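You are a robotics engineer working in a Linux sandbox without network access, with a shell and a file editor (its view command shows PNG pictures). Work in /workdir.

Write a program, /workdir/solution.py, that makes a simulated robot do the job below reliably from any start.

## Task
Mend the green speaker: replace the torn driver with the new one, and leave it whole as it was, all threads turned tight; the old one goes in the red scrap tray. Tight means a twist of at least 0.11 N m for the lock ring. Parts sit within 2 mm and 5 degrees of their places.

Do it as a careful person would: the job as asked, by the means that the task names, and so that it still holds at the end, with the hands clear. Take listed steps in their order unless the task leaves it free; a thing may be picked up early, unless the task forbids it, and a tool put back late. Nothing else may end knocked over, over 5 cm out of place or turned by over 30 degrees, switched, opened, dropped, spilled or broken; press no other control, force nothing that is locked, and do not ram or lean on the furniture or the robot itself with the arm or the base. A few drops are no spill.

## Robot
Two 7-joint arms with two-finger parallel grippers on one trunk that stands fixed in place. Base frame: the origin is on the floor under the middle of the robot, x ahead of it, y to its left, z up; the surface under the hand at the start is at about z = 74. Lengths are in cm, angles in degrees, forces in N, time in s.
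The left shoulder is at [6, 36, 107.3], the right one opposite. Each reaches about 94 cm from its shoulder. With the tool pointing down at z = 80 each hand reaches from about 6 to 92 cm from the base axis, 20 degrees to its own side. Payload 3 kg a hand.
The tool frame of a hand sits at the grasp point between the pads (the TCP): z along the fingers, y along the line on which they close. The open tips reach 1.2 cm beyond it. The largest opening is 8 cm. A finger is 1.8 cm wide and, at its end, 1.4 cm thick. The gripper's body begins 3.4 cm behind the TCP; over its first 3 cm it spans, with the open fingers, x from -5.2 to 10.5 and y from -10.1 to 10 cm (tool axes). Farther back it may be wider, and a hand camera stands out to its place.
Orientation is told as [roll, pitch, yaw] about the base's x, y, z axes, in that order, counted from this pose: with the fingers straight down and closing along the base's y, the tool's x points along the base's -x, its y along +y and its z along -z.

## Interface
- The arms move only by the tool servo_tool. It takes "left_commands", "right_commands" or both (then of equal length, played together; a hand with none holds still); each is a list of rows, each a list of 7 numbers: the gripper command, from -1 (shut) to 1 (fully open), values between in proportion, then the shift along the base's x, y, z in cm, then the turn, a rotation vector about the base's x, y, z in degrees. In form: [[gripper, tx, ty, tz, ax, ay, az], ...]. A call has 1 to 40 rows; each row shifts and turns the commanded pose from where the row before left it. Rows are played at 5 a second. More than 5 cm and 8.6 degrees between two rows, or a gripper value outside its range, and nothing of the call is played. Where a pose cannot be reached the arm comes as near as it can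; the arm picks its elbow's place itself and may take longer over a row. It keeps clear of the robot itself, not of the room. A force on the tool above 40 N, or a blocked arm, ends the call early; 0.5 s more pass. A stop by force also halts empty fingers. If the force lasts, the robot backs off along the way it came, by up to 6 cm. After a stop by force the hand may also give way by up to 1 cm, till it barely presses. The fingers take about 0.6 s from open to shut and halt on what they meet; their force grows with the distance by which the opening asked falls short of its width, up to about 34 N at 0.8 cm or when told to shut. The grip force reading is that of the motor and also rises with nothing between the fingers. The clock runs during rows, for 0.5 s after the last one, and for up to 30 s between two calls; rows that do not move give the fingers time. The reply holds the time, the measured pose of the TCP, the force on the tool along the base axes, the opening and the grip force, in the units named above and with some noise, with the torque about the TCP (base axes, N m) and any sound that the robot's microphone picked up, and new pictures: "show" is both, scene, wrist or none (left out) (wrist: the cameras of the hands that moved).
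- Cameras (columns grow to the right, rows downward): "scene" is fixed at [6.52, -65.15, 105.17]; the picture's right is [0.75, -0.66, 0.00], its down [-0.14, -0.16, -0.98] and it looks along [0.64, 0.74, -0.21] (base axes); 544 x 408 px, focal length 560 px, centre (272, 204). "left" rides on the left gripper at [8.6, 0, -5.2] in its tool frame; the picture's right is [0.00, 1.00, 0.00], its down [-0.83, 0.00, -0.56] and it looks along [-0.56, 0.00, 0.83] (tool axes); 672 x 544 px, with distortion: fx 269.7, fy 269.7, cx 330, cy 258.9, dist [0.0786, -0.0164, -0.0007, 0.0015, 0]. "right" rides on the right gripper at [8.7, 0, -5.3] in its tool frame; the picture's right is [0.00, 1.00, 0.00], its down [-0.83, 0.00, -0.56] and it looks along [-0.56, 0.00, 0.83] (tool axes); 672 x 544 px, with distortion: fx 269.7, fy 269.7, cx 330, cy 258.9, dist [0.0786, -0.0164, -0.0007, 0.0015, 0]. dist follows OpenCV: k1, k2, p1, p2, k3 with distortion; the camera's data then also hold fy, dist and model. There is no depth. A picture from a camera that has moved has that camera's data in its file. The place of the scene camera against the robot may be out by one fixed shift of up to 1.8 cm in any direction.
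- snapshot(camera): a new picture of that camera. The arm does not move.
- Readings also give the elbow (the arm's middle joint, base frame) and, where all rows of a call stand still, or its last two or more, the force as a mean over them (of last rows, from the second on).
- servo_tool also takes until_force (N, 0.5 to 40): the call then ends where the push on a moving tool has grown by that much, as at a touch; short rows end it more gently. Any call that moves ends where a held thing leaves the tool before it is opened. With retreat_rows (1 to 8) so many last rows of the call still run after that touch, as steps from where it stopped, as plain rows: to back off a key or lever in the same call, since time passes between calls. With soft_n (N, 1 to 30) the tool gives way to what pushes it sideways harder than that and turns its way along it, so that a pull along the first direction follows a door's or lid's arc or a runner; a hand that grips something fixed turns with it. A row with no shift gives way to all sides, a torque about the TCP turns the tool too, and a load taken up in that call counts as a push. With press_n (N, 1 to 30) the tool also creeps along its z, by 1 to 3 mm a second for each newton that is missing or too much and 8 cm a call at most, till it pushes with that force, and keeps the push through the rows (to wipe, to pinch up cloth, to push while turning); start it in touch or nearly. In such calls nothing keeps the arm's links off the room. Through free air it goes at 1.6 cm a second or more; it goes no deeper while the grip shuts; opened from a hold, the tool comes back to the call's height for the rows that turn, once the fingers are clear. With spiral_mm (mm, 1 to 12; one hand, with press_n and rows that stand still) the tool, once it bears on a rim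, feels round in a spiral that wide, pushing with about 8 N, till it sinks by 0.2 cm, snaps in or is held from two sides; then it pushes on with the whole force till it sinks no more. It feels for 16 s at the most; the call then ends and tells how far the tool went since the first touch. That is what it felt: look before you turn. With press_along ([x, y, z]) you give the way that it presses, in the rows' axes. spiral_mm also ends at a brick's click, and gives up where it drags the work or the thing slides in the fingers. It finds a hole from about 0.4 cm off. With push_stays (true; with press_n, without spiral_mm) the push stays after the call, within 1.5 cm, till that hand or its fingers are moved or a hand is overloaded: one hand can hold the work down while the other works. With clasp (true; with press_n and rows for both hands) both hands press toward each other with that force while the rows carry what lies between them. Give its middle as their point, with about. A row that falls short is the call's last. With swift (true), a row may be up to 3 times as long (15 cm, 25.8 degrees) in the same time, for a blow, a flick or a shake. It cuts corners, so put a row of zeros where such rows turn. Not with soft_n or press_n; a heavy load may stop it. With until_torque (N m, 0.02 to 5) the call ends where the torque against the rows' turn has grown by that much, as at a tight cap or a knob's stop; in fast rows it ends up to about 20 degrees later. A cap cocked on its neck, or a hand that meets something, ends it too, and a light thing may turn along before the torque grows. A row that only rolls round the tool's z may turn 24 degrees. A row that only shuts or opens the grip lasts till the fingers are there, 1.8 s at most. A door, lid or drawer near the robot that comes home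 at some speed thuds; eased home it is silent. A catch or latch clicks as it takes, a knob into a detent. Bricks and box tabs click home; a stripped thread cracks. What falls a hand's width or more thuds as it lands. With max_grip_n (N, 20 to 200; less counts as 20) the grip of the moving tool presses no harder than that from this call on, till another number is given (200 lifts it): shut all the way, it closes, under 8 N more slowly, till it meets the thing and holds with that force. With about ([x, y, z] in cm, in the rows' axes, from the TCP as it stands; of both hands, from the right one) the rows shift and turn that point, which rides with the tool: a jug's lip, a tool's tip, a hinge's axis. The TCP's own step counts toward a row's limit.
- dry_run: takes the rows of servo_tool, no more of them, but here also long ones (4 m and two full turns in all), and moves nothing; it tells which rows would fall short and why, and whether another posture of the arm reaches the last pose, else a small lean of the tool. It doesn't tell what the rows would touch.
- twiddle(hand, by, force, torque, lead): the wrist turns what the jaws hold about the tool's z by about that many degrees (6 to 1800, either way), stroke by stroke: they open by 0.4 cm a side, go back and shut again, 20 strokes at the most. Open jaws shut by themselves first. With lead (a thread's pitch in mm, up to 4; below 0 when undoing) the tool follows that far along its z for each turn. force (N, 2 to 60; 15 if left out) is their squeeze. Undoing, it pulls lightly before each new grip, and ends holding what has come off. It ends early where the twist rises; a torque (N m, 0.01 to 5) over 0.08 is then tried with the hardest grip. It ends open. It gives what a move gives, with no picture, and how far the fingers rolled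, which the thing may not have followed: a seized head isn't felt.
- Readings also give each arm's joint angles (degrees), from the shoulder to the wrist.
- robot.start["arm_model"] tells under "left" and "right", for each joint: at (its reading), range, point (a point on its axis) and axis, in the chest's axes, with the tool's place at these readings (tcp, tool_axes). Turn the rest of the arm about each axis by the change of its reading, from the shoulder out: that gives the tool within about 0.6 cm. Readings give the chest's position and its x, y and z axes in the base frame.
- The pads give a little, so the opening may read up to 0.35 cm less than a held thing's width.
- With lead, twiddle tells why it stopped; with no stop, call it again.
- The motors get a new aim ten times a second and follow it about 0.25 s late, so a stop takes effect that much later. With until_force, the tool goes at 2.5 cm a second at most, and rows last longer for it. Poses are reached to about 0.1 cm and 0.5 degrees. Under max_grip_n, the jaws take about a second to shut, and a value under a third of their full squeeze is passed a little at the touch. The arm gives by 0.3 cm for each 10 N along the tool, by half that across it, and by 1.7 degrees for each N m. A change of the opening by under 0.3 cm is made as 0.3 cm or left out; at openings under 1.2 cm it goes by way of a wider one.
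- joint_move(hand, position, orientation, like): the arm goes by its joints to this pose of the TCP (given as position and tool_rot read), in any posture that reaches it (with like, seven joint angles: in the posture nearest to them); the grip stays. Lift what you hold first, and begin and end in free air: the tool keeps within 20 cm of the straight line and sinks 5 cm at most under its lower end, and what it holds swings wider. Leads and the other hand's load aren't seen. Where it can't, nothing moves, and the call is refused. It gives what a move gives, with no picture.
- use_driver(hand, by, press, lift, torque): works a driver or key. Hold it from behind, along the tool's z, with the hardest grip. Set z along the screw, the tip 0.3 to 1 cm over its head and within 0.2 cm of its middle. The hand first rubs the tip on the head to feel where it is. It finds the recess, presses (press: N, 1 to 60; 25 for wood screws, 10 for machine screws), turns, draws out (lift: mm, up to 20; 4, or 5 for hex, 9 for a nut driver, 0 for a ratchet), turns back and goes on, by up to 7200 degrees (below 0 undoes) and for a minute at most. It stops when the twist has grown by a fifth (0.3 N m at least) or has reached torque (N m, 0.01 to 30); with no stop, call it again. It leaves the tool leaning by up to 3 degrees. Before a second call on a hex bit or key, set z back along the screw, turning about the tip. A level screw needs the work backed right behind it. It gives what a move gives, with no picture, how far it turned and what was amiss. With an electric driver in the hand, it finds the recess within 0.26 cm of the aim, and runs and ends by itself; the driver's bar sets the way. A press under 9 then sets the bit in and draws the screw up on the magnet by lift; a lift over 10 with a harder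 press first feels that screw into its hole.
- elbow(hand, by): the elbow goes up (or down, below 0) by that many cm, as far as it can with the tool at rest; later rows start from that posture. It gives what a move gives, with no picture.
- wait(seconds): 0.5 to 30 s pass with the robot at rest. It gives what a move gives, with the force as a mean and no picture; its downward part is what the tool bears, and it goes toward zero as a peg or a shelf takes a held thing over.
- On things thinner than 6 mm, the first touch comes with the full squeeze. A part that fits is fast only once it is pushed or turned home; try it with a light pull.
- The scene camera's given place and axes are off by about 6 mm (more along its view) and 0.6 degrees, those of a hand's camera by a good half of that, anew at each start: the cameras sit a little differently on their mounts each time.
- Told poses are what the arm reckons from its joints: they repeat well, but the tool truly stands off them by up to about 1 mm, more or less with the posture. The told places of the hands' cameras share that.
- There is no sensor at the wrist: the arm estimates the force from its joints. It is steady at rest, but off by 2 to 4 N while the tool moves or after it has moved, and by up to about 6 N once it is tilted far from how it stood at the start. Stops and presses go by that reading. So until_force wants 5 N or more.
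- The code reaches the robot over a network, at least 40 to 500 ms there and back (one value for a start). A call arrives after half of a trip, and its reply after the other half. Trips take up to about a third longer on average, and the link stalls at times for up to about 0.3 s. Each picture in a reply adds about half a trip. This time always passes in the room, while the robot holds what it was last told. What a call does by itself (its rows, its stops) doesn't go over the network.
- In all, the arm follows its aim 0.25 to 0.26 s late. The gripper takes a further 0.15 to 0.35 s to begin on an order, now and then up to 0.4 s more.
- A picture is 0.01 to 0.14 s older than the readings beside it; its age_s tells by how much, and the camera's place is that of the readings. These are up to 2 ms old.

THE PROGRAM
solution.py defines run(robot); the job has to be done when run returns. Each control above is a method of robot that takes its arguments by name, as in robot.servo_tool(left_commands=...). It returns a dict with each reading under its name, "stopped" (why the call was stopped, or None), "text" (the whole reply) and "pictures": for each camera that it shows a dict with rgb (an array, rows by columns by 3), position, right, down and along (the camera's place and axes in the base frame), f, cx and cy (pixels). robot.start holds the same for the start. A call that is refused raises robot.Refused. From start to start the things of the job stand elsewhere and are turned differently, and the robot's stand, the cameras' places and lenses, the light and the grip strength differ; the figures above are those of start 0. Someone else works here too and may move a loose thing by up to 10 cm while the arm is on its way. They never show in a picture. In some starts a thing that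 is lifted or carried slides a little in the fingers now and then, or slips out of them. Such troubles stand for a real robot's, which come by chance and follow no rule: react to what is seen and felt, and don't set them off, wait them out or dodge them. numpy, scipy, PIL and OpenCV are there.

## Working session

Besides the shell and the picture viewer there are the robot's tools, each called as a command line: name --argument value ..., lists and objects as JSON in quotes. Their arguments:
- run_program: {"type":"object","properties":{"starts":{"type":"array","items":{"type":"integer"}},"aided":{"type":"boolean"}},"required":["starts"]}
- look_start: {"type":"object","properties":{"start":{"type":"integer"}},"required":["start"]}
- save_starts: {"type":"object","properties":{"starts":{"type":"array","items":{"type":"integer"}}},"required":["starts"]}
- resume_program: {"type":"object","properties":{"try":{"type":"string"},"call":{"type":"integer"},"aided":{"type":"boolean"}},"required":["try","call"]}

Start 0 reads:
time: 0.0
left_position: [66.66, 14.86, 101.92]
left_tool_rot: [0.0, 0.0, 0.0]
left_force: [-0.1, -0.1, 0.1]
left_moment: [0.04, -0.02, 0.0]
left_grip_width: 8.02
left_gripper_force: 0.0
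left_joint angles: [13.4, 18.9, 6.5, 100.9, -2.4, 60.2, 20.8]
left_elbow: [23.28, 30.91, 134.5]
right_position: [44.55, -27.4, 102.26]
right_tool_rot: [0.0, 0.1, 0.0]
right_force: [0.1, 0.1, 0.0]
right_moment: [-0.03, 0.0, 0.0]
right_grip_width: 8.02
right_gripper_force: 0.1
right_joint angles: [7.0, -23.3, 5.4, 150.4, 2.7, 53.0, 10.4]
right_elbow: [1.01, -35.82, 139.61]
chest position: [0.0, 0.01, 107.3]
chest axes: [[1.0, 0.0004, 0.0], [-0.0004, 1.0, 0.0], [0.0, 0.0, 1.0]]
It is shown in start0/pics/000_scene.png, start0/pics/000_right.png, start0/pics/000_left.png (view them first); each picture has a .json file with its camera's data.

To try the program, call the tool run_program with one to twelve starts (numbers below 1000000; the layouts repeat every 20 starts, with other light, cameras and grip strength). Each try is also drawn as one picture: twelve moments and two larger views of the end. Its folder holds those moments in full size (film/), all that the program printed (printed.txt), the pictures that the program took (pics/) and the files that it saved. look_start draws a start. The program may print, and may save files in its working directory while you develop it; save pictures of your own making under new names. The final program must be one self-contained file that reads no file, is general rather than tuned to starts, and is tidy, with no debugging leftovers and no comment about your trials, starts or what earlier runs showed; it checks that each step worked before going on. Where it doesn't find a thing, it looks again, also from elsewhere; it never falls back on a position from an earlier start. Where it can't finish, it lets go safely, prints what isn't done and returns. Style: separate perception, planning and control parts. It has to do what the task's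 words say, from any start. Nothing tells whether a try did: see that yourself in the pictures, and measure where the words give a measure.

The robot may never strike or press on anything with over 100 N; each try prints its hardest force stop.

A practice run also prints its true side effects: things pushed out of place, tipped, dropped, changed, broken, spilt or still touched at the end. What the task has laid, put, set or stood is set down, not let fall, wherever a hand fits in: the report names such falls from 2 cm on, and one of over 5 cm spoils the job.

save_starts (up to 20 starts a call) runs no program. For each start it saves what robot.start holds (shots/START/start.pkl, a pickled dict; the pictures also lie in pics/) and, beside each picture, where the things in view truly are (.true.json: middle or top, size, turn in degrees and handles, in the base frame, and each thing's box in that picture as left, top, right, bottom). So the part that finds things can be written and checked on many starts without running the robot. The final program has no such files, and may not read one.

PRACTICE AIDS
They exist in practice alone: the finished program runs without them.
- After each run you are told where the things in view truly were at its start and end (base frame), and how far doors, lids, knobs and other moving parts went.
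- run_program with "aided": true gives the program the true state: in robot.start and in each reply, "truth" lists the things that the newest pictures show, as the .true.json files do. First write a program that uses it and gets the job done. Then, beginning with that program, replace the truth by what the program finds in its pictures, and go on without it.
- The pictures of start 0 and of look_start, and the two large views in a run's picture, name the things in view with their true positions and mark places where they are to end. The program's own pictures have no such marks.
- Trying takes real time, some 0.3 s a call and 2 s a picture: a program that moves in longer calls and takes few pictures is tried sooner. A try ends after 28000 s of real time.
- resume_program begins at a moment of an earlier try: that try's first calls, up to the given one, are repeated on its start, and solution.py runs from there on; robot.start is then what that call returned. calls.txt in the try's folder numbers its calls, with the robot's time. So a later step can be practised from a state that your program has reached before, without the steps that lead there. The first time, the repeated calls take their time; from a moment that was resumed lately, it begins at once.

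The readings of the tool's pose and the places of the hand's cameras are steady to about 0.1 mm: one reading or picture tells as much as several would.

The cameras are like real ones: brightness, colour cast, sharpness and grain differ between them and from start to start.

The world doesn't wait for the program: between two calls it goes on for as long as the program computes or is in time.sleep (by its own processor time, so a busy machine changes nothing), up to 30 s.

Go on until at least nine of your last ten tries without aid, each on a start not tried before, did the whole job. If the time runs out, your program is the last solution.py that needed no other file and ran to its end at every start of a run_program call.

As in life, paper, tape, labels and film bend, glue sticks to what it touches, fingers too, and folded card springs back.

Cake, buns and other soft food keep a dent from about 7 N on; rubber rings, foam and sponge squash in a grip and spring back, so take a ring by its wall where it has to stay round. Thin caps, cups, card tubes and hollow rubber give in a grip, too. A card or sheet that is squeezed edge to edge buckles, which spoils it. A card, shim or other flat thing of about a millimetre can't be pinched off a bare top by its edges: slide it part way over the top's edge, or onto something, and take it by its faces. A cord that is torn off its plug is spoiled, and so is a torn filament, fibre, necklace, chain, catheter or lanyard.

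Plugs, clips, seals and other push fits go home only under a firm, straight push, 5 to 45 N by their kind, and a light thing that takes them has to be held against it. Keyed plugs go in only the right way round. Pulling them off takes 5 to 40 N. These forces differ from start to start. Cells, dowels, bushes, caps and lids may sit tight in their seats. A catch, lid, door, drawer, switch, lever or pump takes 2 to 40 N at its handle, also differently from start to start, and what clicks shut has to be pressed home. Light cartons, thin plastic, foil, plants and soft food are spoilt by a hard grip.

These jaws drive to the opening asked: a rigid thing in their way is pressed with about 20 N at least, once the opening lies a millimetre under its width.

```bash
cd /workdir; ls -laR . | head -50; for f in start0/pics/*.json; do echo $f; cat $f; echo; done
```

```text
.:
total 16
drwxr-xr-x  4 agent agent 4096 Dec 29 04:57 .
drwxr-xr-x 22 root  root  4096 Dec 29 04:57 ..
drwxr-xr-x  2 agent agent 4096 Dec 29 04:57 pics
drwxr-xr-x  3 agent agent 4096 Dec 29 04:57 start0

./pics:
total 8
drwxr-xr-x 2 agent agent 4096 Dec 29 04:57 .
drwxr-xr-x 4 agent agent 4096 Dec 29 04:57 ..

./start0:
total 12
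drwxr-xr-x 3 agent agent 4096 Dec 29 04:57 .
drwxr-xr-x 4 agent agent 4096 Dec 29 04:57 ..
drwxr-xr-x 2 agent agent 4096 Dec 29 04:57 pics

./start0/pics:
total 1388
drwxr-xr-x 2 agent agent   4096 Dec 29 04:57 .
drwxr-xr-x 3 agent agent   4096 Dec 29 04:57 ..
-rw-r--r-- 1 agent agent    271 Jan  1  1970 000_left.json
-rw-r--r-- 1 agent agent 530138 Jan  1  1970 000_left.png
-rw-r--r-- 1 agent agent    274 Jan  1  1970 000_right.json
-rw-r--r-- 1 agent agent 505437 Jan  1  1970 000_right.png
-rw-r--r-- 1 agent agent    196 Jan  1  1970 000_scene.json
-rw-r--r-- 1 agent agent 357217 Jan  1  1970 000_scene.png
start0/pics/000_left.json
{"position": [58.12, 14.93, 107.16], "right": [-0.002, 1.0, -0.0001], "down": [0.8256, 0.0017, 0.5641], "along": [0.5641, 0.001, -0.8256], "f": 269.7, "cx": 330.0, "cy": 258.9, "fy": 269.7, "dist": [0.0786, -0.0164, -0.0007, 0.0015, 0], "model": "radial", "age_s": 0.131}
start0/pics/000_right.json
{"position": [35.86, -27.46, 107.61], "right": [-0.0025, 1.0, -0.0001], "down": [0.8269, 0.0022, 0.5624], "along": [0.5624, 0.0013, -0.8269], "f": 269.7, "cx": 330.0, "cy": 258.9, "fy": 269.7, "dist": [0.0786, -0.0164, -0.0007, 0.0015, 0], "model": "radial", "age_s": 0.128}
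start0/pics/000_scene.json
{"position": [6.52, -65.15, 105.17], "right": [0.7527, -0.6583, 0.0], "down": [-0.1384, -0.1583, -0.9776], "along": [0.6436, 0.7359, -0.2103], "f": 560.5, "cx": 272.0, "cy": 204.0, "age_s": 0.114}
```

View /workdir/start0/pics/000_scene.png

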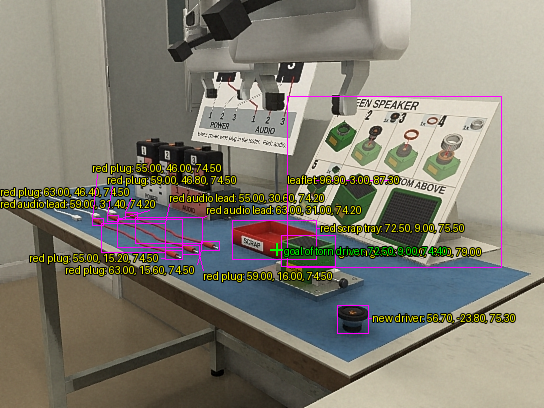

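View /workdir/start0/pics/000_right.png

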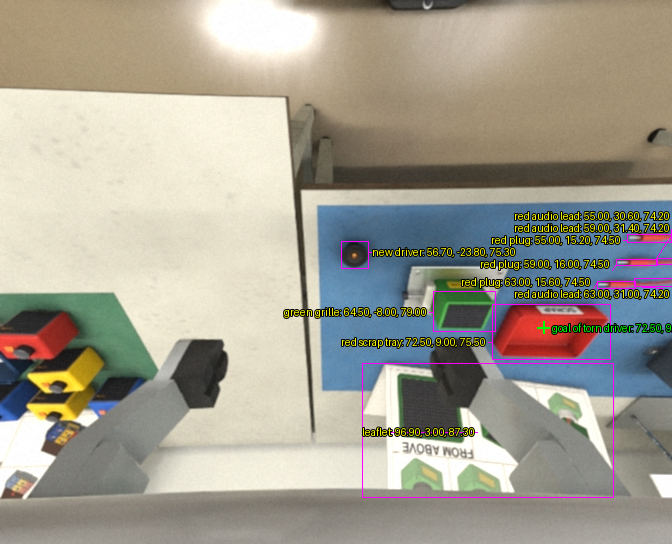

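View /workdir/start0/pics/000_left.png

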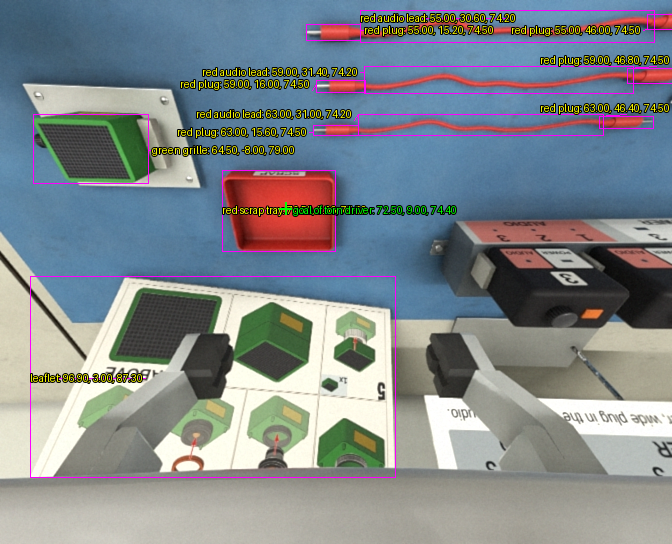

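save_starts --starts '[0,1,2,3,4,5,6,7,8,9,10,11,12,13,14,15,16,17,18,19]'

```text
shots/0: start.pkl, pics/000_scene.true.json, pics/000_right.true.json, pics/000_left.true.json
shots/1: start.pkl, pics/000_scene.true.json, pics/000_right.true.json, pics/000_left.true.json
shots/2: start.pkl, pics/000_scene.true.json, pics/000_right.true.json, pics/000_left.true.json
shots/3: start.pkl, pics/000_scene.true.json, pics/000_right.true.json, pics/000_left.true.json
shots/4: start.pkl, pics/000_scene.true.json, pics/000_right.true.json, pics/000_left.true.json
shots/5: start.pkl, pics/000_scene.true.json, pics/000_right.true.json, pics/000_left.true.json
shots/6: start.pkl, pics/000_scene.true.json, pics/000_right.true.json, pics/000_left.true.json
shots/7: start.pkl, pics/000_scene.true.json, pics/000_right.true.json, pics/000_left.true.json
shots/8: start.pkl, pics/000_scene.true.json, pics/000_right.true.json, pics/000_left.true.json
shots/9: start.pkl, pics/000_scene.true.json, pics/000_right.true.json, pics/000_left.true.json
shots/10: start.pkl, pics/000_scene.true.json, pics/000_right.true.json, pics/000_left.true.json
shots/11: start.pkl, pics/000_scene.true.json, pics/000_right.true.json, pics/000_left.true.json
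shots/12: start.pkl, pics/000_scene.true.json, pics/000_right.true.json, pics/000_left.true.json
shots/13: start.pkl, pics/000_scene.true.json, pics/000_right.true.json, pics/000_left.true.json
shots/14: start.pkl, pics/000_scene.true.json, pics/000_right.true.json, pics/000_left.true.json
shots/15: start.pkl, pics/000_scene.true.json, pics/000_right.true.json, pics/000_left.true.json
shots/16: start.pkl, pics/000_scene.true.json, pics/000_right.true.json, pics/000_left.true.json
shots/17: start.pkl, pics/000_scene.true.json, pics/000_right.true.json, pics/000_left.true.json
shots/18: start.pkl, pics/000_scene.true.json, pics/000_right.true.json, pics/000_left.true.json
shots/19: start.pkl, pics/000_scene.true.json, pics/000_right.true.json, pics/000_left.true.json
```

```bash
cd /workdir; ls -R shots | head -40; ls pics | head; nproc; free -g; python3 -c "import cv2, numpy, scipy; print(cv2.__version__, numpy.__version__, scipy.__version__)"; python3 --version; pip list 2>/dev/null | head -50
```

```text
shots:
0
1
10
11
12
13
14
15
16
17
18
19
2
3
4
5
6
7
8
9

shots/0:
pics
start.pkl

shots/0/pics:
000_left.json
000_left.png
000_left.true.json
000_right.json
000_right.png
000_right.true.json
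000_scene.json
000_scene.png
000_scene.true.json

shots/1:
pics
start.pkl
2
               total        used        free      shared  buff/cache   available
Mem:               3           0           3           0           0           3
Swap:              0           0           0
4.12.0 2.3.5 1.16.1
Python 3.13.15
```

```bash
cd /workdir; for c in scene right left; do cat shots/0/pics/000_$c.true.json; echo; echo; done; python3 -c "
import pickle
s=pickle.load(open('shots/0/start.pkl','rb'))
for k,v in s.items():
    if k=='pictures':
        for c,p in v.items():
            print(c,{a:(b if a!='rgb' else b.shape) for a,b in p.items()})
    else: print(k,repr(v))
"
```

```text
{"time_s": 0.0, "things": [{"name": "new driver", "centre": [56.7, -23.8, 75.3], "size": [3.8, 3.8, 2.6], "yaw": 48.0, "tilt": 0, "foot_top_z": [74.0, 76.6], "box": [337, 305, 368, 333]}, {"name": "green grille", "centre": [64.5, -8.0, 79.0], "size": [6.6, 5.6, 2.3], "yaw": -90.0, "tilt": 0, "foot_top_z": [77.8, 80.1], "box": [281, 235, 335, 266]}, {"name": "scrap", "top": [72.5, 9.0, 74.4], "size": [12.4, 9.4], "yaw": -90.0}, {"name": "red plug", "centre": [63.0, 15.6, 74.5], "size": [1.0, 1.0, 5.0], "yaw": -180.0, "tilt": 90, "foot_top_z": [74.0, 75.0], "box": [201, 241, 219, 250]}, {"name": "red scrap tray", "centre": [72.5, 9.0, 75.5], "size": [13.0, 10.0, 3.0], "yaw": -90.0, "tilt": 0, "foot_top_z": [74.0, 77.0], "box": [232, 220, 316, 259]}, {"name": "red plug", "centre": [59.0, 16.0, 74.5], "size": [1.0, 1.0, 5.0], "yaw": -180.0, "tilt": 90, "foot_top_z": [74.0, 75.0], "box": [182, 245, 199, 254]}, {"name": "red plug", "centre": [55.0, 15.2, 74.5], "size": [1.0, 1.0, 5.0], "yaw": -180.0, "tilt": 90, "foot_top_z": [74.0, 75.0], "box": [165, 250, 182, 259]}, {"name": "red audio lead", "centre":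 [63.0, 31.0, 74.2], "corners": [[63.0, 44.1, 74.5], [63.0, 17.9, 74.5], [63.0, 17.9, 74.5], [63.0, 44.1, 74.5]], "top_z": 74.5, "box": [135, 217, 202, 243]}, {"name": "red audio lead", "centre": [59.0, 31.4, 74.2], "corners": [[59.0, 44.5, 74.5], [59.0, 18.3, 74.5], [59.0, 18.3, 74.5], [59.0, 44.5, 74.5]], "top_z": 74.5, "box": [117, 219, 182, 247]}, {"name": "red audio lead", "centre": [55.0, 30.6, 74.2], "corners": [[55.0, 43.7, 74.5], [55.0, 17.5, 74.5], [55.0, 17.5, 74.5], [55.0, 43.7, 74.5]], "top_z": 74.5, "box": [101, 223, 165, 252]}, {"name": "leaflet", "centre": [96.9, 3.0, 87.3], "size": [42.0, 19.3, 26.5], "yaw": -100.0, "tilt": 0, "foot_top_z": [74.0, 100.5], "box": [287, 96, 501, 267]}, {"name": "red plug", "centre": [63.0, 46.4, 74.5], "size": [1.0, 1.0, 5.0], "yaw": 0.0, "tilt": 90, "foot_top_z": [74.0, 75.0], "box": [125, 212, 137, 219]}, {"name": "red plug", "centre": [59.0, 46.8, 74.5], "size": [1.0, 1.0, 5.0], "yaw": 0.0, "tilt": 90, "foot_top_z": [74.0, 75.0], "box": [107, 215, 118, 221]}, {"name": "red plug", "centre": [55.0, 46.0, 74.5], "size": [1.0, 1.0, 5.0], "yaw": 0.0, "tilt": 90, "foot_top_z": [74.0, 75.0], "box": [92, 218, 103, 225]}]}

{"time_s": 0.0, "things": [{"name": "new driver", "centre": [56.7, -23.8, 75.3], "size": [3.8, 3.8, 2.6], "yaw": 48.0, "tilt": 0, "foot_top_z": [74.0, 76.6], "box": [341, 241, 368, 268]}, {"name": "green grille", "centre": [64.5, -8.0, 79.0], "size": [6.6, 5.6, 2.3], "yaw": -90.0, "tilt": 0, "foot_top_z": [77.8, 80.1], "box": [433, 291, 495, 331]}, {"name": "scrap", "top": [72.5, 9.0, 74.4], "size": [12.4, 9.4], "yaw": -90.0}, {"name": "red plug", "centre": [63.0, 15.6, 74.5], "size": [1.0, 1.0, 5.0], "yaw": -180.0, "tilt": 90, "foot_top_z": [74.0, 75.0], "box": [597, 281, 635, 288]}, {"name": "red scrap tray",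 "centre": [72.5, 9.0, 75.5], "size": [13.0, 10.0, 3.0], "yaw": -90.0, "tilt": 0, "foot_top_z": [74.0, 77.0], "box": [492, 304, 610, 359]}, {"name": "red plug", "centre": [59.0, 16.0, 74.5], "size": [1.0, 1.0, 5.0], "yaw": -180.0, "tilt": 90, "foot_top_z": [74.0, 75.0], "box": [616, 259, 657, 265]}, {"name": "red plug", "centre": [55.0, 15.2, 74.5], "size": [1.0, 1.0, 5.0], "yaw": -180.0, "tilt": 90, "foot_top_z": [74.0, 75.0], "box": [627, 234, 671, 242]}, {"name": "red audio lead", "centre": [63.0, 31.0, 74.2], "corners": [[63.0, 44.1, 74.5], [63.0, 17.9, 74.5], [63.0, 17.9, 74.5], [63.0, 44.1, 74.5]], "top_z": 74.5, "box": [634, 278, 692, 286]}, {"name": "red audio lead", "centre": [59.0, 31.4, 74.2], "corners": [[59.0, 44.5, 74.5], [59.0, 18.3, 74.5], [59.0, 18.3, 74.5], [59.0, 44.5, 74.5]], "top_z": 74.5, "box": [656, 258, 692, 264]}, {"name": "red audio lead", "centre": [55.0, 30.6, 74.2], "corners": [[55.0, 43.7, 74.5], [55.0, 17.5, 74.5], [55.0, 17.5, 74.5], [55.0, 43.7, 74.5]], "top_z": 74.5, "box": [671, 235, 692, 239]}, {"name": "leaflet", "centre": [96.9, 3.0, 87.3], "size": [42.0, 19.3, 26.5], "yaw": -100.0, "tilt": 0, "foot_top_z": [74.0, 100.5], "box": [362, 363, 613, 497]}, {"name": "red plug", "centre": [63.0, 46.4, 74.5], "size": [1.0, 1.0, 5.0], "yaw": 0.0, "tilt": 90, "foot_top_z": [74.0, 75.0]}, {"name": "red plug", "centre": [59.0, 46.8, 74.5], "size": [1.0, 1.0, 5.0], "yaw": 0.0, "tilt": 90, "foot_top_z": [74.0, 75.0]}, {"name": "red plug", "centre": [55.0, 46.0, 74.5], "size": [1.0, 1.0, 5.0], "yaw": 0.0, "tilt": 90, "foot_top_z": [74.0, 75.0]}]}

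{"time_s": 0.0, "things": [{"name": "new driver", "centre": [56.7, -23.8, 75.3], "size": [3.8, 3.8, 2.6], "yaw": 48.0, "tilt": 0, "foot_top_z": [74.0, 76.6]}, {"name": "green grille", "centre": [64.5, -8.0, 79.0], "size": [6.6, 5.6, 2.3], "yaw": -90.0, "tilt": 0, "foot_top_z": [77.8, 80.1], "box": [33, 114, 148, 183]}, {"name": "scrap", "top": [72.5, 9.0, 74.4], "size": [12.4, 9.4], "yaw": -90.0}, {"name": "red plug", "centre": [63.0, 15.6, 74.5], "size": [1.0, 1.0, 5.0], "yaw": -180.0, "tilt": 90, "foot_top_z": [74.0, 75.0], "box": [313, 125, 358, 135]}, {"name": "red scrap tray", "centre": [72.5, 9.0, 75.5], "size": [13.0, 10.0, 3.0], "yaw": -90.0, "tilt": 0, "foot_top_z": [74.0, 77.0], "box": [222, 170, 335, 251]}, {"name": "red plug", "centre": [59.0, 16.0, 74.5], "size": [1.0, 1.0, 5.0], "yaw": -180.0, "tilt": 90, "foot_top_z": [74.0, 75.0], "box": [316, 80, 365, 92]}, {"name": "red plug", "centre": [55.0, 15.2, 74.5], "size": [1.0, 1.0, 5.0], "yaw": -180.0, "tilt": 90, "foot_top_z": [74.0, 75.0], "box": [306, 24, 360, 40]}, {"name": "red audio lead", "centre": [63.0, 31.0, 74.2], "corners": [[63.0, 44.1, 74.5], [63.0, 17.9, 74.5], [63.0, 17.9, 74.5], [63.0, 44.1, 74.5]], "top_z": 74.5, "box": [358, 114, 603, 135]}, {"name": "red audio lead", "centre": [59.0, 31.4, 74.2], "corners": [[59.0, 44.5, 74.5], [59.0, 18.3, 74.5], [59.0, 18.3, 74.5], [59.0, 44.5, 74.5]], "top_z": 74.5, "box": [364, 66, 633, 93]}, {"name": "red audio lead", "centre": [55.0, 30.6, 74.2], "corners": [[55.0, 43.7, 74.5], [55.0, 17.5, 74.5], [55.0, 17.5, 74.5], [55.0, 43.7, 74.5]], "top_z": 74.5, "box": [360, 10, 654, 42]}, {"name": "leaflet", "centre": [96.9, 3.0, 87.3], "size": [42.0, 19.3, 26.5], "yaw": -100.0, "tilt": 0, "foot_top_z": [74.0, 100.5], "box": [30, 276, 395, 477]}, {"name": "red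 plug", "centre": [63.0, 46.4, 74.5], "size": [1.0, 1.0, 5.0], "yaw": 0.0, "tilt": 90, "foot_top_z": [74.0, 75.0], "box": [599, 116, 653, 128]}, {"name": "red plug", "centre": [59.0, 46.8, 74.5], "size": [1.0, 1.0, 5.0], "yaw": 0.0, "tilt": 90, "foot_top_z": [74.0, 75.0], "box": [627, 68, 686, 83]}, {"name": "red plug", "centre": [55.0, 46.0, 74.5], "size": [1.0, 1.0, 5.0], "yaw": 0.0, "tilt": 90, "foot_top_z": [74.0, 75.0], "box": [647, 14, 697, 29]}]}

stopped None
text 'time: 0.0\nleft_position: [66.66, 14.86, 101.92]\nleft_tool_rot: [0.0, 0.0, 0.0]\nleft_force: [-0.1, -0.1, 0.1]\nleft_moment: [0.04, -0.02, 0.0]\nleft_grip_width: 8.02\nleft_gripper_force: 0.0\nleft_joint angles: [13.4, 18.9, 6.5, 100.9, -2.4, 60.2, 20.8]\nleft_elbow: [23.28, 30.91, 134.5]\nright_position: [44.55, -27.4, 102.26]\nright_tool_rot: [0.0, 0.1, 0.0]\nright_force: [0.1, 0.1, 0.0]\nright_moment: [-0.03, 0.0, 0.0]\nright_grip_width: 8.02\nright_gripper_force: 0.1\nright_joint angles: [7.0, -23.3, 5.4, 150.4, 2.7, 53.0, 10.4]\nright_elbow: [1.01, -35.82, 139.61]\nchest position: [0.0, 0.01, 107.3]\nchest axes: [[1.0, 0.0004, 0.0], [-0.0004, 1.0, 0.0], [0.0, 0.0, 1.0]]'
time 0.0
left_position [66.66, 14.86, 101.92]
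left_tool_rot [0.0, 0.0, 0.0]
left_force [-0.1, -0.1, 0.1]
left_moment [0.04, -0.02, 0.0]
left_grip_width 8.02
left_gripper_force 0.0
left_joint angles [13.4, 18.9, 6.5, 100.9, -2.4, 60.2, 20.8]
left_elbow [23.28, 30.91, 134.5]
right_position [44.55, -27.4, 102.26]
right_tool_rot [0.0, 0.1, 0.0]
right_force [0.1, 0.1, 0.0]
right_moment [-0.03, 0.0, 0.0]
right_grip_width 8.02
right_gripper_force 0.1
right_joint angles [7.0, -23.3, 5.4, 150.4, 2.7, 53.0, 10.4]
right_elbow [1.01, -35.82, 139.61]
chest position [0.0, 0.01, 107.3]
chest axes [[1.0, 0.0004, 0.0], [-0.0004, 1.0, 0.0], [0.0, 0.0, 1.0]]
scene {'position': array([  6.52, -65.15, 105.17]), 'right': array([ 0.7527, -0.6583,  0.    ]), 'down': array([-0.1384, -0.1583, -0.9776]), 'along': array([ 0.6436,  0.7359, -0.2103]), 'f': 560.5, 'cx': 272.0, 'cy': 204.0, 'age_s': 0.114, 'rgb': (408, 544, 3)}
right {'position': array([ 35.86, -27.46, 107.61]), 'right': array([-2.5e-03,  1.0e+00, -1.0e-04]), 'down': array([0.8269, 0.0022, 0.5624]), 'along': array([ 0.5624,  0.0013, -0.8269]), 'f': 269.7, 'cx': 330.0, 'cy': 258.9, 'fy': 269.7, 'dist': array([ 0.0786, -0.0164, -0.0007,  0.0015,  0.    ]), 'model': 'radial', 'age_s': 0.128, 'rgb': (544, 672, 3)}
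left {'position': array([ 58.12,  14.93, 107.16]), 'right': array([-2.e-03,  1.e+00, -1.e-04]), 'down': array([0.8256, 0.0017, 0.5641]), 'along': array([ 0.5641,  0.001 , -0.8256]), 'f': 269.7, 'cx': 330.0, 'cy': 258.9, 'fy': 269.7, 'dist': array([ 0.0786, -0.0164, -0.0007,  0.0015,  0.    ]), 'model': 'radial', 'age_s': 0.131, 'rgb': (544, 672, 3)}
arm_model {'left': {'at': [13.43, 18.93, 6.5, 100.95, -2.43, 60.2, 20.8], 'range': [[-164.0, 164.0], [-99.0, 99.0], [-164.0, 164.0], [6.0, 174.0], [-164.0, 164.0], [-33.0, 179.0], [-209.0, 119.0]], 'point': [[6.0, 36.0, 0.0], [6.0, 36.0, 0.0], [15.97, 33.62, 29.89], [23.3, 30.91, 27.23], [58.41, 17.95, 15.33], [58.41, 17.95, 15.33], [66.65, 14.82, 4.64]], 'axis': [[0.0, 0.0, -1.0], [0.2323, 0.9726, 0.0], [-0.3156, 0.0754, -0.9459], [0.335, 0.9415, -0.0367], [-0.8117, 0.3081, 0.4961], [0.3549, 0.9349, 0.0], [-0.0009, 0.0003, 1.0]], 'slides': [False, False, False, False, False, False, False], 'tcp': [66.66, 14.82, -5.36], 'tool_axes': [[-1.0, -0.0003, -0.0009], [-0.0003, 1.0, -0.0003], [0.0009, -0.0003, -1.0]]}, 'right': {'at': [7.05, -23.32, 5.44, 150.37, 2.7, 52.97, 10.39], 'range': [[-164.0, 164.0], [-99.0, 99.0], [-164.0, 164.0], [6.0, 174.0], [-164.0, 164.0], [-33.0, 179.0], [-209.0, 119.0]], 'point': [[6.0, -36.0, 0.0], [6.0, -36.0, 0.0], [-6.41, -37.53, 29.02], [0.98, -35.83, 32.27], [35.91, -29.02, 15.67], [35.91, -29.02, 15.67], [44.55, -27.43, 4.96]], 'axis': [[0.0, 0.0, 1.0], [-0.1227, 0.9924, 0.0], [-0.3928, -0.0486, 0.9183], [-0.2085, 0.9773, -0.0375], [0.7843, 0.1442, -0.6034], [-0.1808, 0.9835, 0.0001], [-0.0015, -0.0002, -1.0]], 'slides': [False, False, False, False, False, False, False], 'tcp': [44.54, -27.43, -5.04], 'tool_axes': [[-1.0, -0.0004, 0.0015], [-0.0004, 1.0, -0.0002], [-0.0015, -0.0002, -1.0]]}}
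```

```bash
cd /workdir; mkdir -p view; python3 -c "
import cv2, numpy as np
for c in ['scene','right','left']:
    ims=[cv2.imread(f'shots/{i}/pics/000_{c}.png') for i in range(20)]
    ims=[cv2.resize(im,(400,int(400*im.shape[0]/im.shape[1])),interpolation=cv2.INTER_AREA) for im in ims]
    for i,im in enumerate(ims): cv2.putText(im,str(i),(5,25),0,0.9,(0,0,255),2)
    cv2.imwrite(f'view/all_{c}.png',np.vstack([np.hstack(ims[r*5:r*5+5]) for r in range(4)]))
im=cv2.imread('shots/0/pics/000_scene.png')
cv2.imwrite('view/a.png',cv2.resize(im[80:350,220:544],None,fx=4,fy=4,interpolation=cv2.INTER_CUBIC))
"
```

```text
(no output)
```

View /workdir/view/all_scene.png

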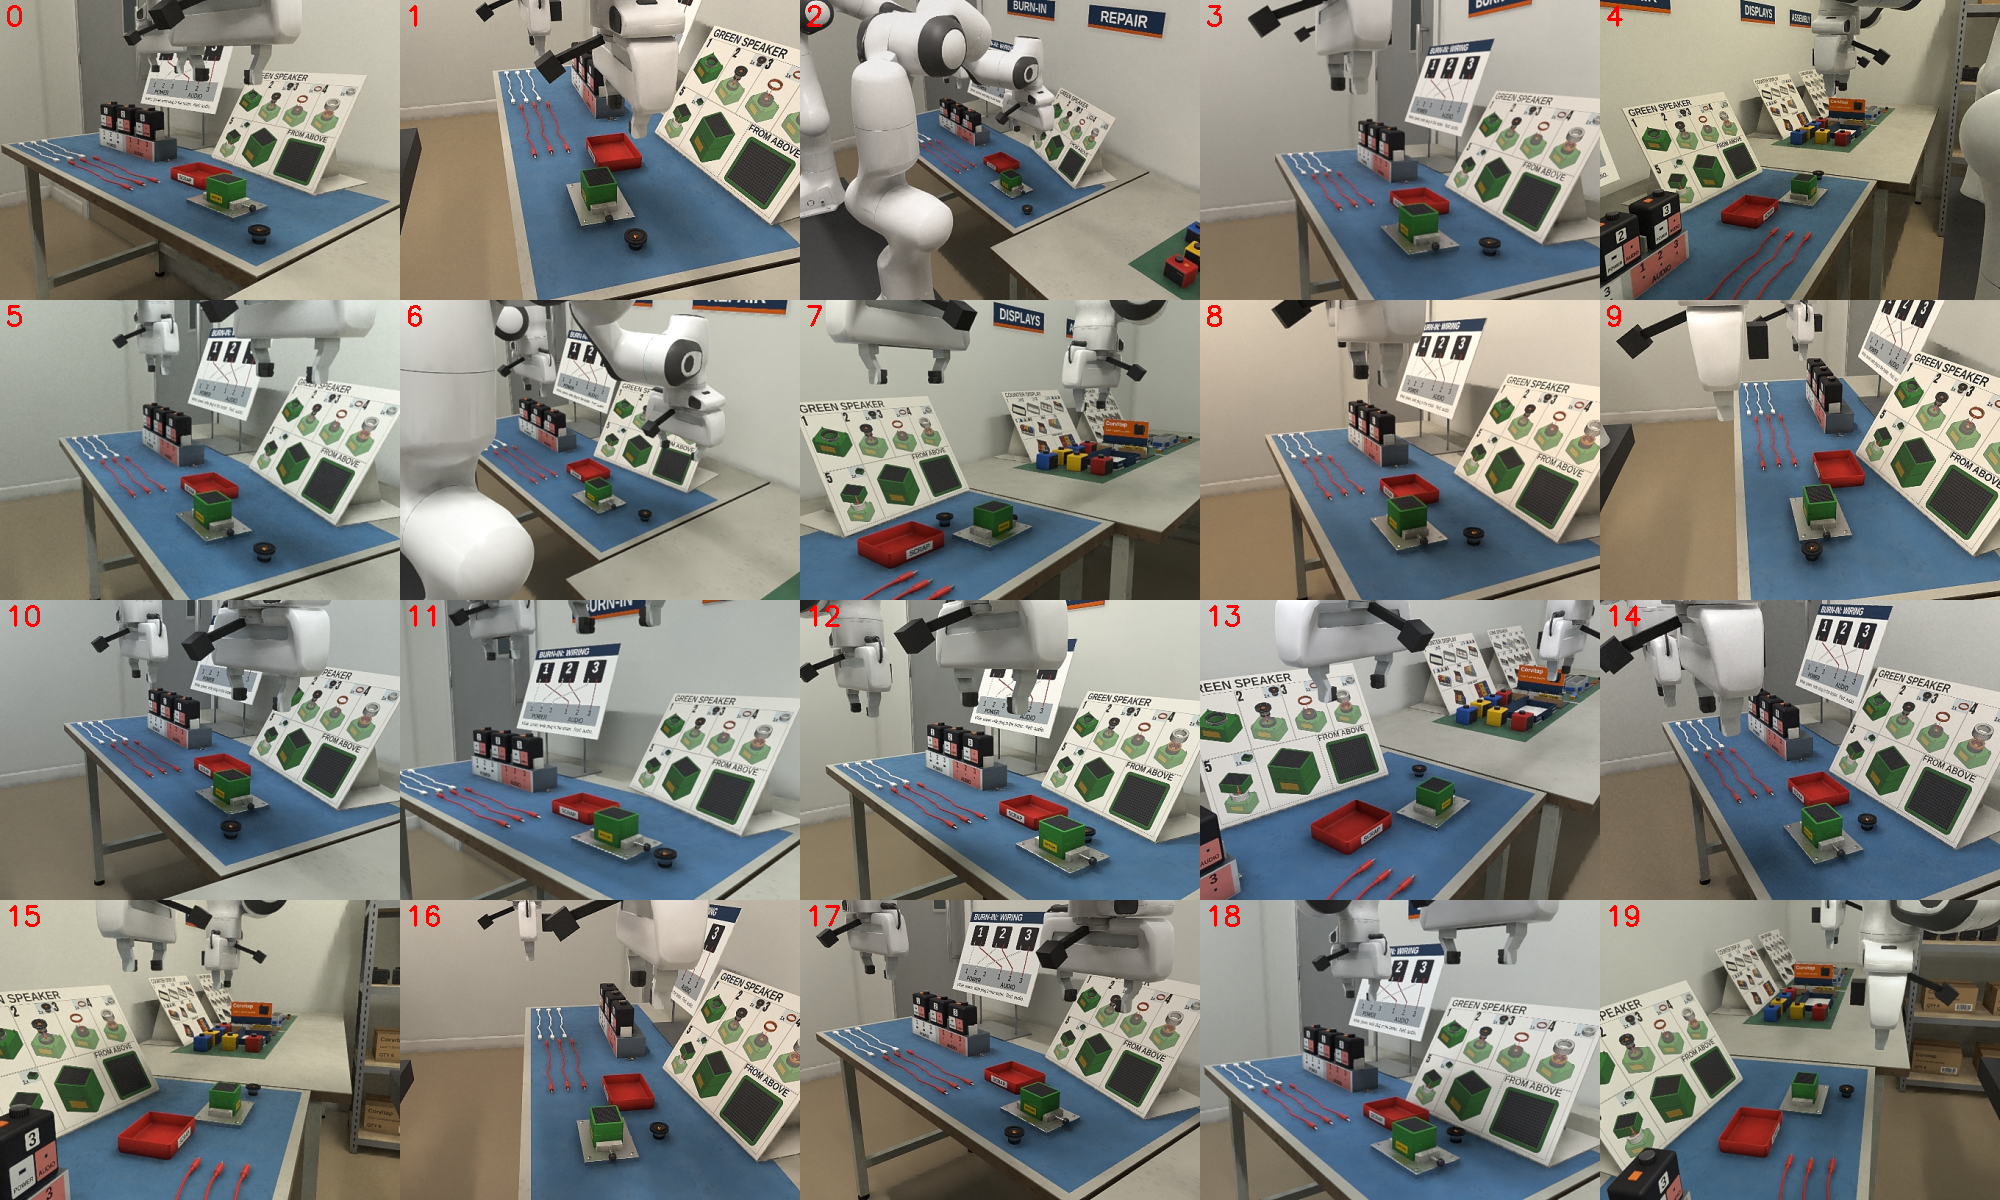

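View /workdir/view/a.png

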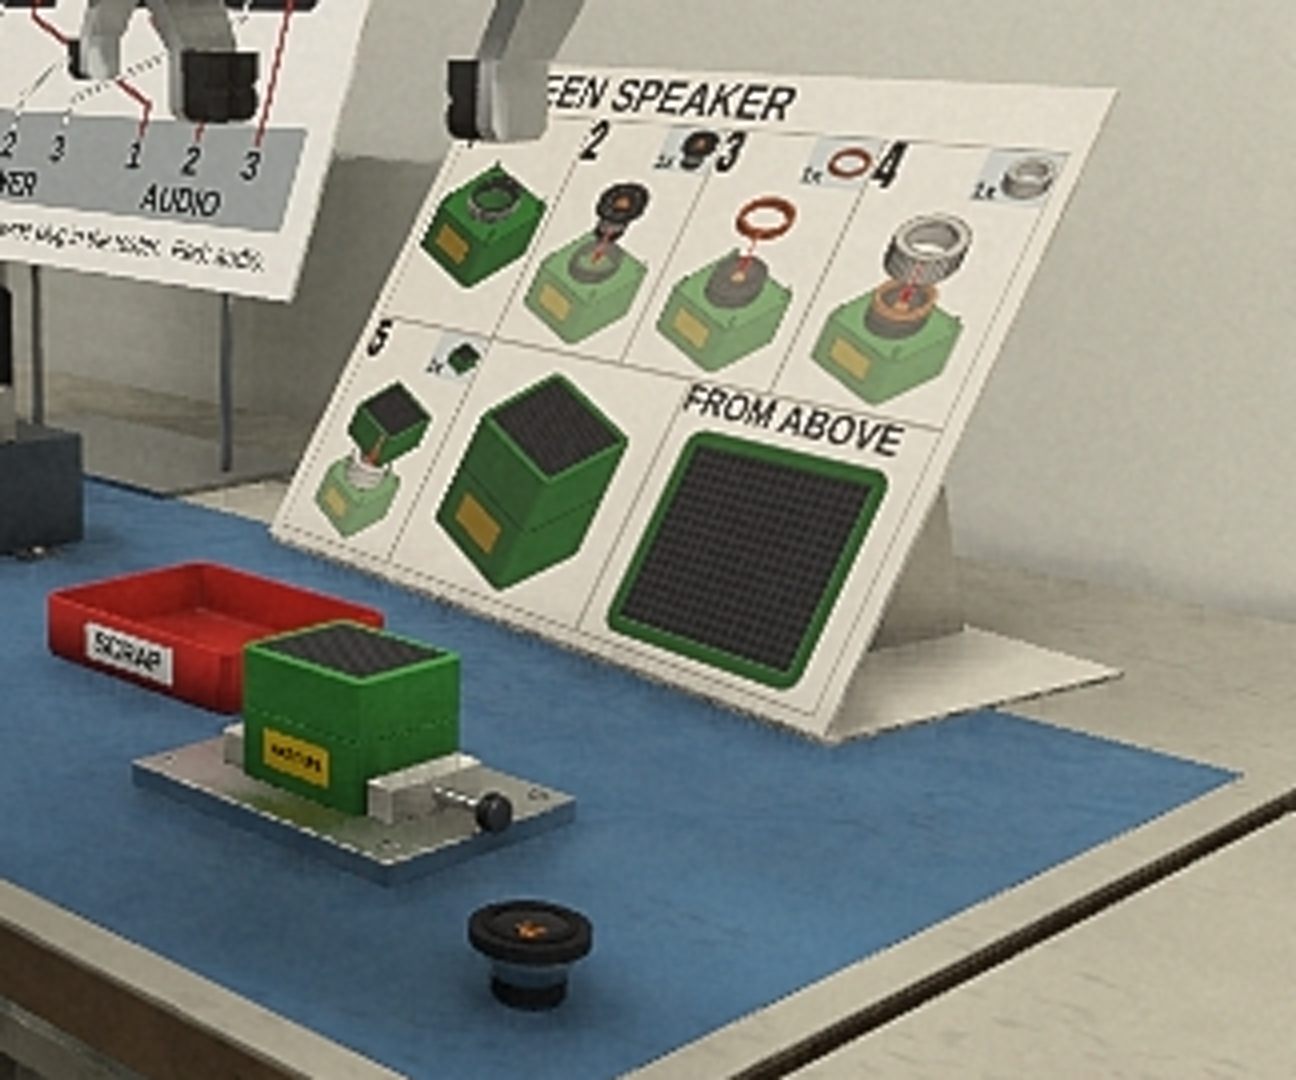

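```bash
cd /workdir; python3 -c "
import json,pickle
for i in range(20):
    T={}
    for c in ['scene','right','left']:
        for t in json.load(open(f'shots/{i}/pics/000_{c}.true.json'))['things']:
            T[t['name']]=t
    s=pickle.load(open(f'shots/{i}/start.pkl','rb'))
    print(i,s['left_position'],s['right_position'],s['chest position'])
    for n in ['new driver','green grille','red scrap tray','leaflet']:
        t=T.get(n)
        if t: print('    ',n,t['centre'],t['size'],t['yaw'])
    print('    ',[n for n in T if n not in ['new driver','green grille','red scrap tray','leaflet','scrap']])
"
```

```text
0 [66.66, 14.86, 101.92] [44.55, -27.4, 102.26] [0.0, 0.01, 107.3]
     new driver [56.7, -23.8, 75.3] [3.8, 3.8, 2.6] 48.0
     green grille [64.5, -8.0, 79.0] [6.6, 5.6, 2.3] -90.0
     red scrap tray [72.5, 9.0, 75.5] [13.0, 10.0, 3.0] -90.0
     leaflet [96.9, 3.0, 87.3] [42.0, 19.3, 26.5] -100.0
     ['red plug', 'red audio lead']
1 [47.07, 22.25, 100.76] [53.53, -15.3, 100.14] [-0.01, -0.02, 107.28]
     new driver [57.2, -11.6, 75.3] [3.8, 3.8, 2.6] 22.0
     green grille [54.5, 2.0, 79.0] [6.6, 5.6, 2.3] -90.0
     red scrap tray [62.5, 19.0, 75.5] [13.0, 10.0, 3.0] -90.0
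     ['red plug', 'red audio lead']
2 [59.81, 33.84, 108.77] [56.3, -15.87, 104.93] [0.01, 0.01, 107.3]
     new driver [58.5, -14.8, 75.3] [3.8, 3.8, 2.6] -70.0
     green grille [64.5, 2.0, 79.0] [6.6, 5.6, 2.3] -90.0
     red scrap tray [72.5, 19.0, 75.5] [13.0, 10.0, 3.0] -90.0
     ['red plug', 'red audio lead', 'slim white plug']
3 [62.75, 17.7, 106.73] [51.46, -25.85, 104.18] [-0.0, -0.0, 107.31]
     new driver [78.6, -18.4, 75.3] [3.8, 3.8, 2.6] -180.0
     green grille [69.5, -8.0, 79.0] [6.6, 5.6, 2.3] -90.0
     red scrap tray [77.5, 9.0, 75.5] [13.0, 10.0, 3.0] -90.0
     ['red plug', 'red audio lead']
4 [40.94, 3.49, 107.51] [52.03, -30.58, 104.75] [-0.01, 0.0, 107.31]
     new driver [56.0, -30.1, 75.3] [3.8, 3.8, 2.6] 36.0
     green grille [54.5, -13.0, 79.0] [6.6, 5.6, 2.3] -90.0
     red scrap tray [62.5, 4.0, 75.5] [13.0, 10.0, 3.0] -90.0
     ['red plug', 'red audio lead']
5 [60.04, 22.73, 103.8] [53.52, -37.48, 107.02] [0.01, 0.01, 107.3]
     new driver [61.1, -24.0, 75.3] [3.8, 3.8, 2.6] 161.0
     green grille [59.5, -8.0, 79.0] [6.6, 5.6, 2.3] -90.0
     red scrap tray [67.5, 9.0, 75.5] [13.0, 10.0, 3.0] -90.0
     ['red plug', 'red audio lead', 'slim white plug']
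6 [51.39, 27.81, 105.56] [60.56, -22.78, 100.32] [0.01, 0.0, 107.3]
     new driver [63.4, -9.2, 75.3] [3.8, 3.8, 2.6] 41.0
     green grille [59.5, 7.0, 79.0] [6.6, 5.6, 2.3] -90.0
     red scrap tray [67.5, 24.0, 75.5] [13.0, 10.0, 3.0] -90.0
     ['red plug', 'red audio lead', 'small red speaker']
7 [56.12, 24.41, 106.32] [52.61, -21.17, 100.53] [0.0, 0.01, 107.28]
     new driver [75.8, -0.1, 75.3] [3.8, 3.8, 2.6] -116.0
     green grille [64.5, -3.0, 79.0] [6.6, 5.6, 2.3] -90.0
     red scrap tray [72.5, 14.0, 75.5] [13.0, 10.0, 3.0] -90.0
     ['red plug', 'red audio lead', 'slim white plug']
8 [66.14, 21.05, 109.12] [56.58, -21.94, 106.06] [0.0, -0.0, 107.31]
     new driver [78.7, -11.8, 75.3] [3.8, 3.8, 2.6] -67.0
     green grille [69.5, -3.0, 79.0] [6.6, 5.6, 2.3] -90.0
     red scrap tray [77.5, 14.0, 75.5] [13.0, 10.0, 3.0] -90.0
     ['red plug', 'red audio lead']
9 [65.57, 23.74, 100.89] [48.98, -25.35, 107.05] [-0.01, 0.0, 107.31]
     new driver [61.1, -18.7, 75.3] [3.8, 3.8, 2.6] 45.0
     green grille [64.5, -8.0, 79.0] [6.6, 5.6, 2.3] -90.0
     red scrap tray [72.5, 9.0, 75.5] [13.0, 10.0, 3.0] -90.0
     ['red plug', 'red audio lead', 'slim white plug']
10 [52.23, 14.71, 100.14] [52.09, -27.98, 101.17] [-0.0, -0.01, 107.3]
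     new driver [55.8, -16.4, 75.3] [3.8, 3.8, 2.6] 63.0
     green grille [64.5, -3.0, 79.0] [6.6, 5.6, 2.3] -90.0
     red scrap tray [72.5, 14.0, 75.5] [13.0, 10.0, 3.0] -90.0
     ['red plug', 'red audio lead']
11 [59.74, 15.91, 109.72] [44.81, -31.08, 110.71] [-0.0, -0.01, 107.32]
     new driver [63.7, -24.8, 75.3] [3.8, 3.8, 2.6] 80.0
     green grille [64.5, -13.0, 79.0] [6.6, 5.6, 2.3] -90.0
     red scrap tray [72.5, 4.0, 75.5] [13.0, 10.0, 3.0] -90.0
     ['red plug', 'red audio lead']
12 [49.5, 14.54, 99.9] [51.54, -23.66, 103.94] [-0.0, -0.0, 107.31]
     new driver [82.4, -11.8, 75.3] [3.8, 3.8, 2.6] 5.0
     green grille [74.5, -13.0, 79.0] [6.6, 5.6, 2.3] -90.0
     red scrap tray [82.5, 4.0, 75.5] [13.0, 10.0, 3.0] -90.0
     ['red plug', 'red audio lead', 'slim white plug']
13 [59.18, 21.16, 106.9] [49.91, -33.93, 101.85] [-0.01, 0.0, 107.3]
     new driver [77.1, -20.4, 75.3] [3.8, 3.8, 2.6] 180.0
     green grille [64.5, -8.0, 79.0] [6.6, 5.6, 2.3] -90.0
     red scrap tray [72.5, 9.0, 75.5] [13.0, 10.0, 3.0] -90.0
     ['red plug', 'red audio lead', 'slim white plug']
14 [51.75, 16.9, 101.04] [52.46, -20.07, 106.6] [0.01, -0.0, 107.3]
     new driver [84.8, -3.0, 75.3] [3.8, 3.8, 2.6] -139.0
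     green grille [74.5, -3.0, 79.0] [6.6, 5.6, 2.3] -90.0
     red scrap tray [82.5, 14.0, 75.5] [13.0, 10.0, 3.0] -90.0
     ['red plug', 'red audio lead']
15 [62.46, 22.79, 105.86] [60.96, -18.24, 100.93] [0.0, 0.0, 107.28]
     new driver [51.4, -12.7, 75.3] [3.8, 3.8, 2.6] -67.0
     green grille [54.5, 2.0, 79.0] [6.6, 5.6, 2.3] -90.0
     red scrap tray [62.5, 19.0, 75.5] [13.0, 10.0, 3.0] -90.0
     leaflet [87.8, 10.5, 87.3] [42.0, 19.3, 26.5] -100.0
     ['red plug', 'red audio lead']
16 [51.75, 31.61, 106.47] [64.9, -21.59, 110.69] [-0.01, -0.01, 107.3]
     new driver [75.2, 1.9, 75.3] [3.8, 3.8, 2.6] 105.0
     green grille [64.5, 2.0, 79.0] [6.6, 5.6, 2.3] -90.0
     red scrap tray [72.5, 19.0, 75.5] [13.0, 10.0, 3.0] -90.0
     ['red plug', 'red audio lead', 'slim white plug']
17 [47.41, 21.18, 104.18] [59.91, -22.35, 103.62] [0.0, -0.01, 107.3]
     new driver [58.5, -7.4, 75.3] [3.8, 3.8, 2.6] -40.0
     green grille [69.5, -3.0, 79.0] [6.6, 5.6, 2.3] -90.0
     red scrap tray [77.5, 14.0, 75.5] [13.0, 10.0, 3.0] -90.0
     ['red plug', 'red audio lead']
18 [63.08, 21.65, 102.13] [55.52, -20.45, 109.72] [-0.01, -0.01, 107.31]
     new driver [70.3, -2.8, 75.3] [3.8, 3.8, 2.6] -46.0
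     green grille [59.5, -3.0, 79.0] [6.6, 5.6, 2.3] -90.0
     red scrap tray [67.5, 14.0, 75.5] [13.0, 10.0, 3.0] -90.0
     leaflet [85.3, 0.6, 87.3] [42.0, 19.3, 26.5] -91.0
     ['red plug', 'red audio lead']
19 [47.99, 7.38, 100.44] [61.13, -32.28, 109.92] [-0.0, 0.02, 107.28]
     new driver [54.8, -16.9, 75.3] [3.8, 3.8, 2.6] 77.0
     green grille [64.5, -13.0, 79.0] [6.6, 5.6, 2.3] -90.0
     red scrap tray [72.5, 4.0, 75.5] [13.0, 10.0, 3.0] -90.0
     ['red plug', 'red audio lead']
```

```bash
mkdir -p /workdir/dev; cd /workdir; cat > dev/lib.py <<'EOF'
import numpy as np, cv2, pickle
from scipy.spatial.transform import Rotation as Rot
R0=np.diag([-1.,1,-1])
def rpy(r): return Rot.from_euler('xyz',r,degrees=True)
class A:
    def __init__(s,robot,hand):
        s.r=robot; s.h=hand; s.last=robot.start; s.n=0
        s.p=np.array(s.last[hand+'_position'],float); s.R=rpy(s.last[hand+'_tool_rot']); s.g=1.0
        s.log=[]
    def show(s,o,tag=''):
        h=s.h
        print(tag,'t',o['time'],'p',o[h+'_position'],'r',o[h+'_tool_rot'],'F',o[h+'_force'],'M',o[h+'_moment'],'w',o[h+'_grip_width'],o[h+'_gripper_force'],'J',o[h+'_joint angles'],'stop',o['stopped'])
        ex=[l for l in o['text'].split('\n') if not l.startswith(('left_','right_','time','chest'))]
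        if ex: print('     ',ex)
    def sync(s,o):
        s.last=o
        s.p=np.array(o[s.h+'_position'],float); s.R=rpy(o[s.h+'_tool_rot'])
    def rows(s,rows,tag='',**k):
        o=s.r.servo_tool(**{s.h+'_commands':[list(map(float,r)) for r in rows]},**k)
        s.sync(o); s.show(o,tag); return o
    def go(s,p=None,r=None,step=3.,tag='',still=1,**k):
        p=s.p if p is None else np.array(p,float); R=s.R if r is None else rpy(r)
        d=p-s.p; rv=np.degrees((R*s.R.inv()).as_rotvec())
        n=int(max(1,np.ceil(np.linalg.norm(d)/step),np.ceil(np.linalg.norm(rv)/8)))
        rows=[[s.g,*(d/n),*(rv/n)]]*n+[[s.g,0,0,0,0,0,0]]*still
        while len(rows)>40:
            s.rows(rows[:40],tag,**k); rows=rows[40:]
        return s.rows(rows,tag or 'go',**k)
    def grip(s,w,n=3,**k):
        s.g=float(np.clip(w/4-1,-1,1))
        return s.rows([[s.g,0,0,0,0,0,0]]*n,'grip',**k)
    def snap(s,name,cam=None):
        cam=cam or s.h
        o=s.r.snapshot(camera=cam)
        d=dict(o); pickle.dump(d,open(f'{name}.pkl','wb'))
        if 'truth' in o:
            for t in (o['truth']['things'] if isinstance(o['truth'],dict) else o['truth']):
                if 'plug' not in t['name'] and 'lead' not in t['name']: print('   T',t)
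        return o
def truth(o,name):
    T=o['truth']['things'] if isinstance(o['truth'],dict) else o['truth']
    for t in T:
        if t['name']==name: return t
EOF
cat > dev/e1.py <<'EOF'
def run(robot):
    a=A(robot,'right')
    print(robot.start['truth'])
    g=np.array(truth(robot.start,'green grille')['centre']); d=np.array(truth(robot.start,'new driver')['centre'])
    a.go([70,0,100],[0,-20,0]); a.snap('leaf')
    a.go([g[0],g[1],92],[0,0,0]); a.snap('g92')
    a.go([g[0]+4,g[1],88],[0,20,0]); a.snap('g88')
    a.go([d[0],d[1],92],[0,0,0]); a.snap('d92')
    a.go([d[0],d[1],80],[0,0,0]); a.snap('d80')
    a.go([d[0],d[1],92],[0,0,0])
    a.go([g[0],g[1],92],[0,0,0])
    a.go([g[0],g[1],83],[0,0,0]); a.snap('g83')
    a.go([g[0],g[1],79.4],[0,0,0],step=1,until_force=8); a.snap('g79')
    a.grip(0,5); a.snap('g79s')
    for i in range(6):
        a.go(a.p+[0,0,0.3],still=2,tag='pull')
    a.snap('gup')
    a.go([g[0],g[1],86],step=1); a.snap('gup2')
    a.snap('sc','scene')
    a.go([g[0]-13,g[1],86],step=2)
    a.go([g[0]-13,g[1],75.0],step=0.5,until_force=6); a.snap('gdown')
    a.grip(8,4)
    a.go([g[0]-13,g[1],90]); a.snap('gdown2')
    a.go([g[0],g[1],90]); a.snap('r90')
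    a.go([g[0],g[1],84]); a.snap('r84')
    a.go([g[0]+5,g[1],88],[0,25,0]); a.snap('r88')
    a.snap('sc2','scene')
EOF
cat dev/lib.py dev/e1.py > solution.py
```

```text
(no output)
```

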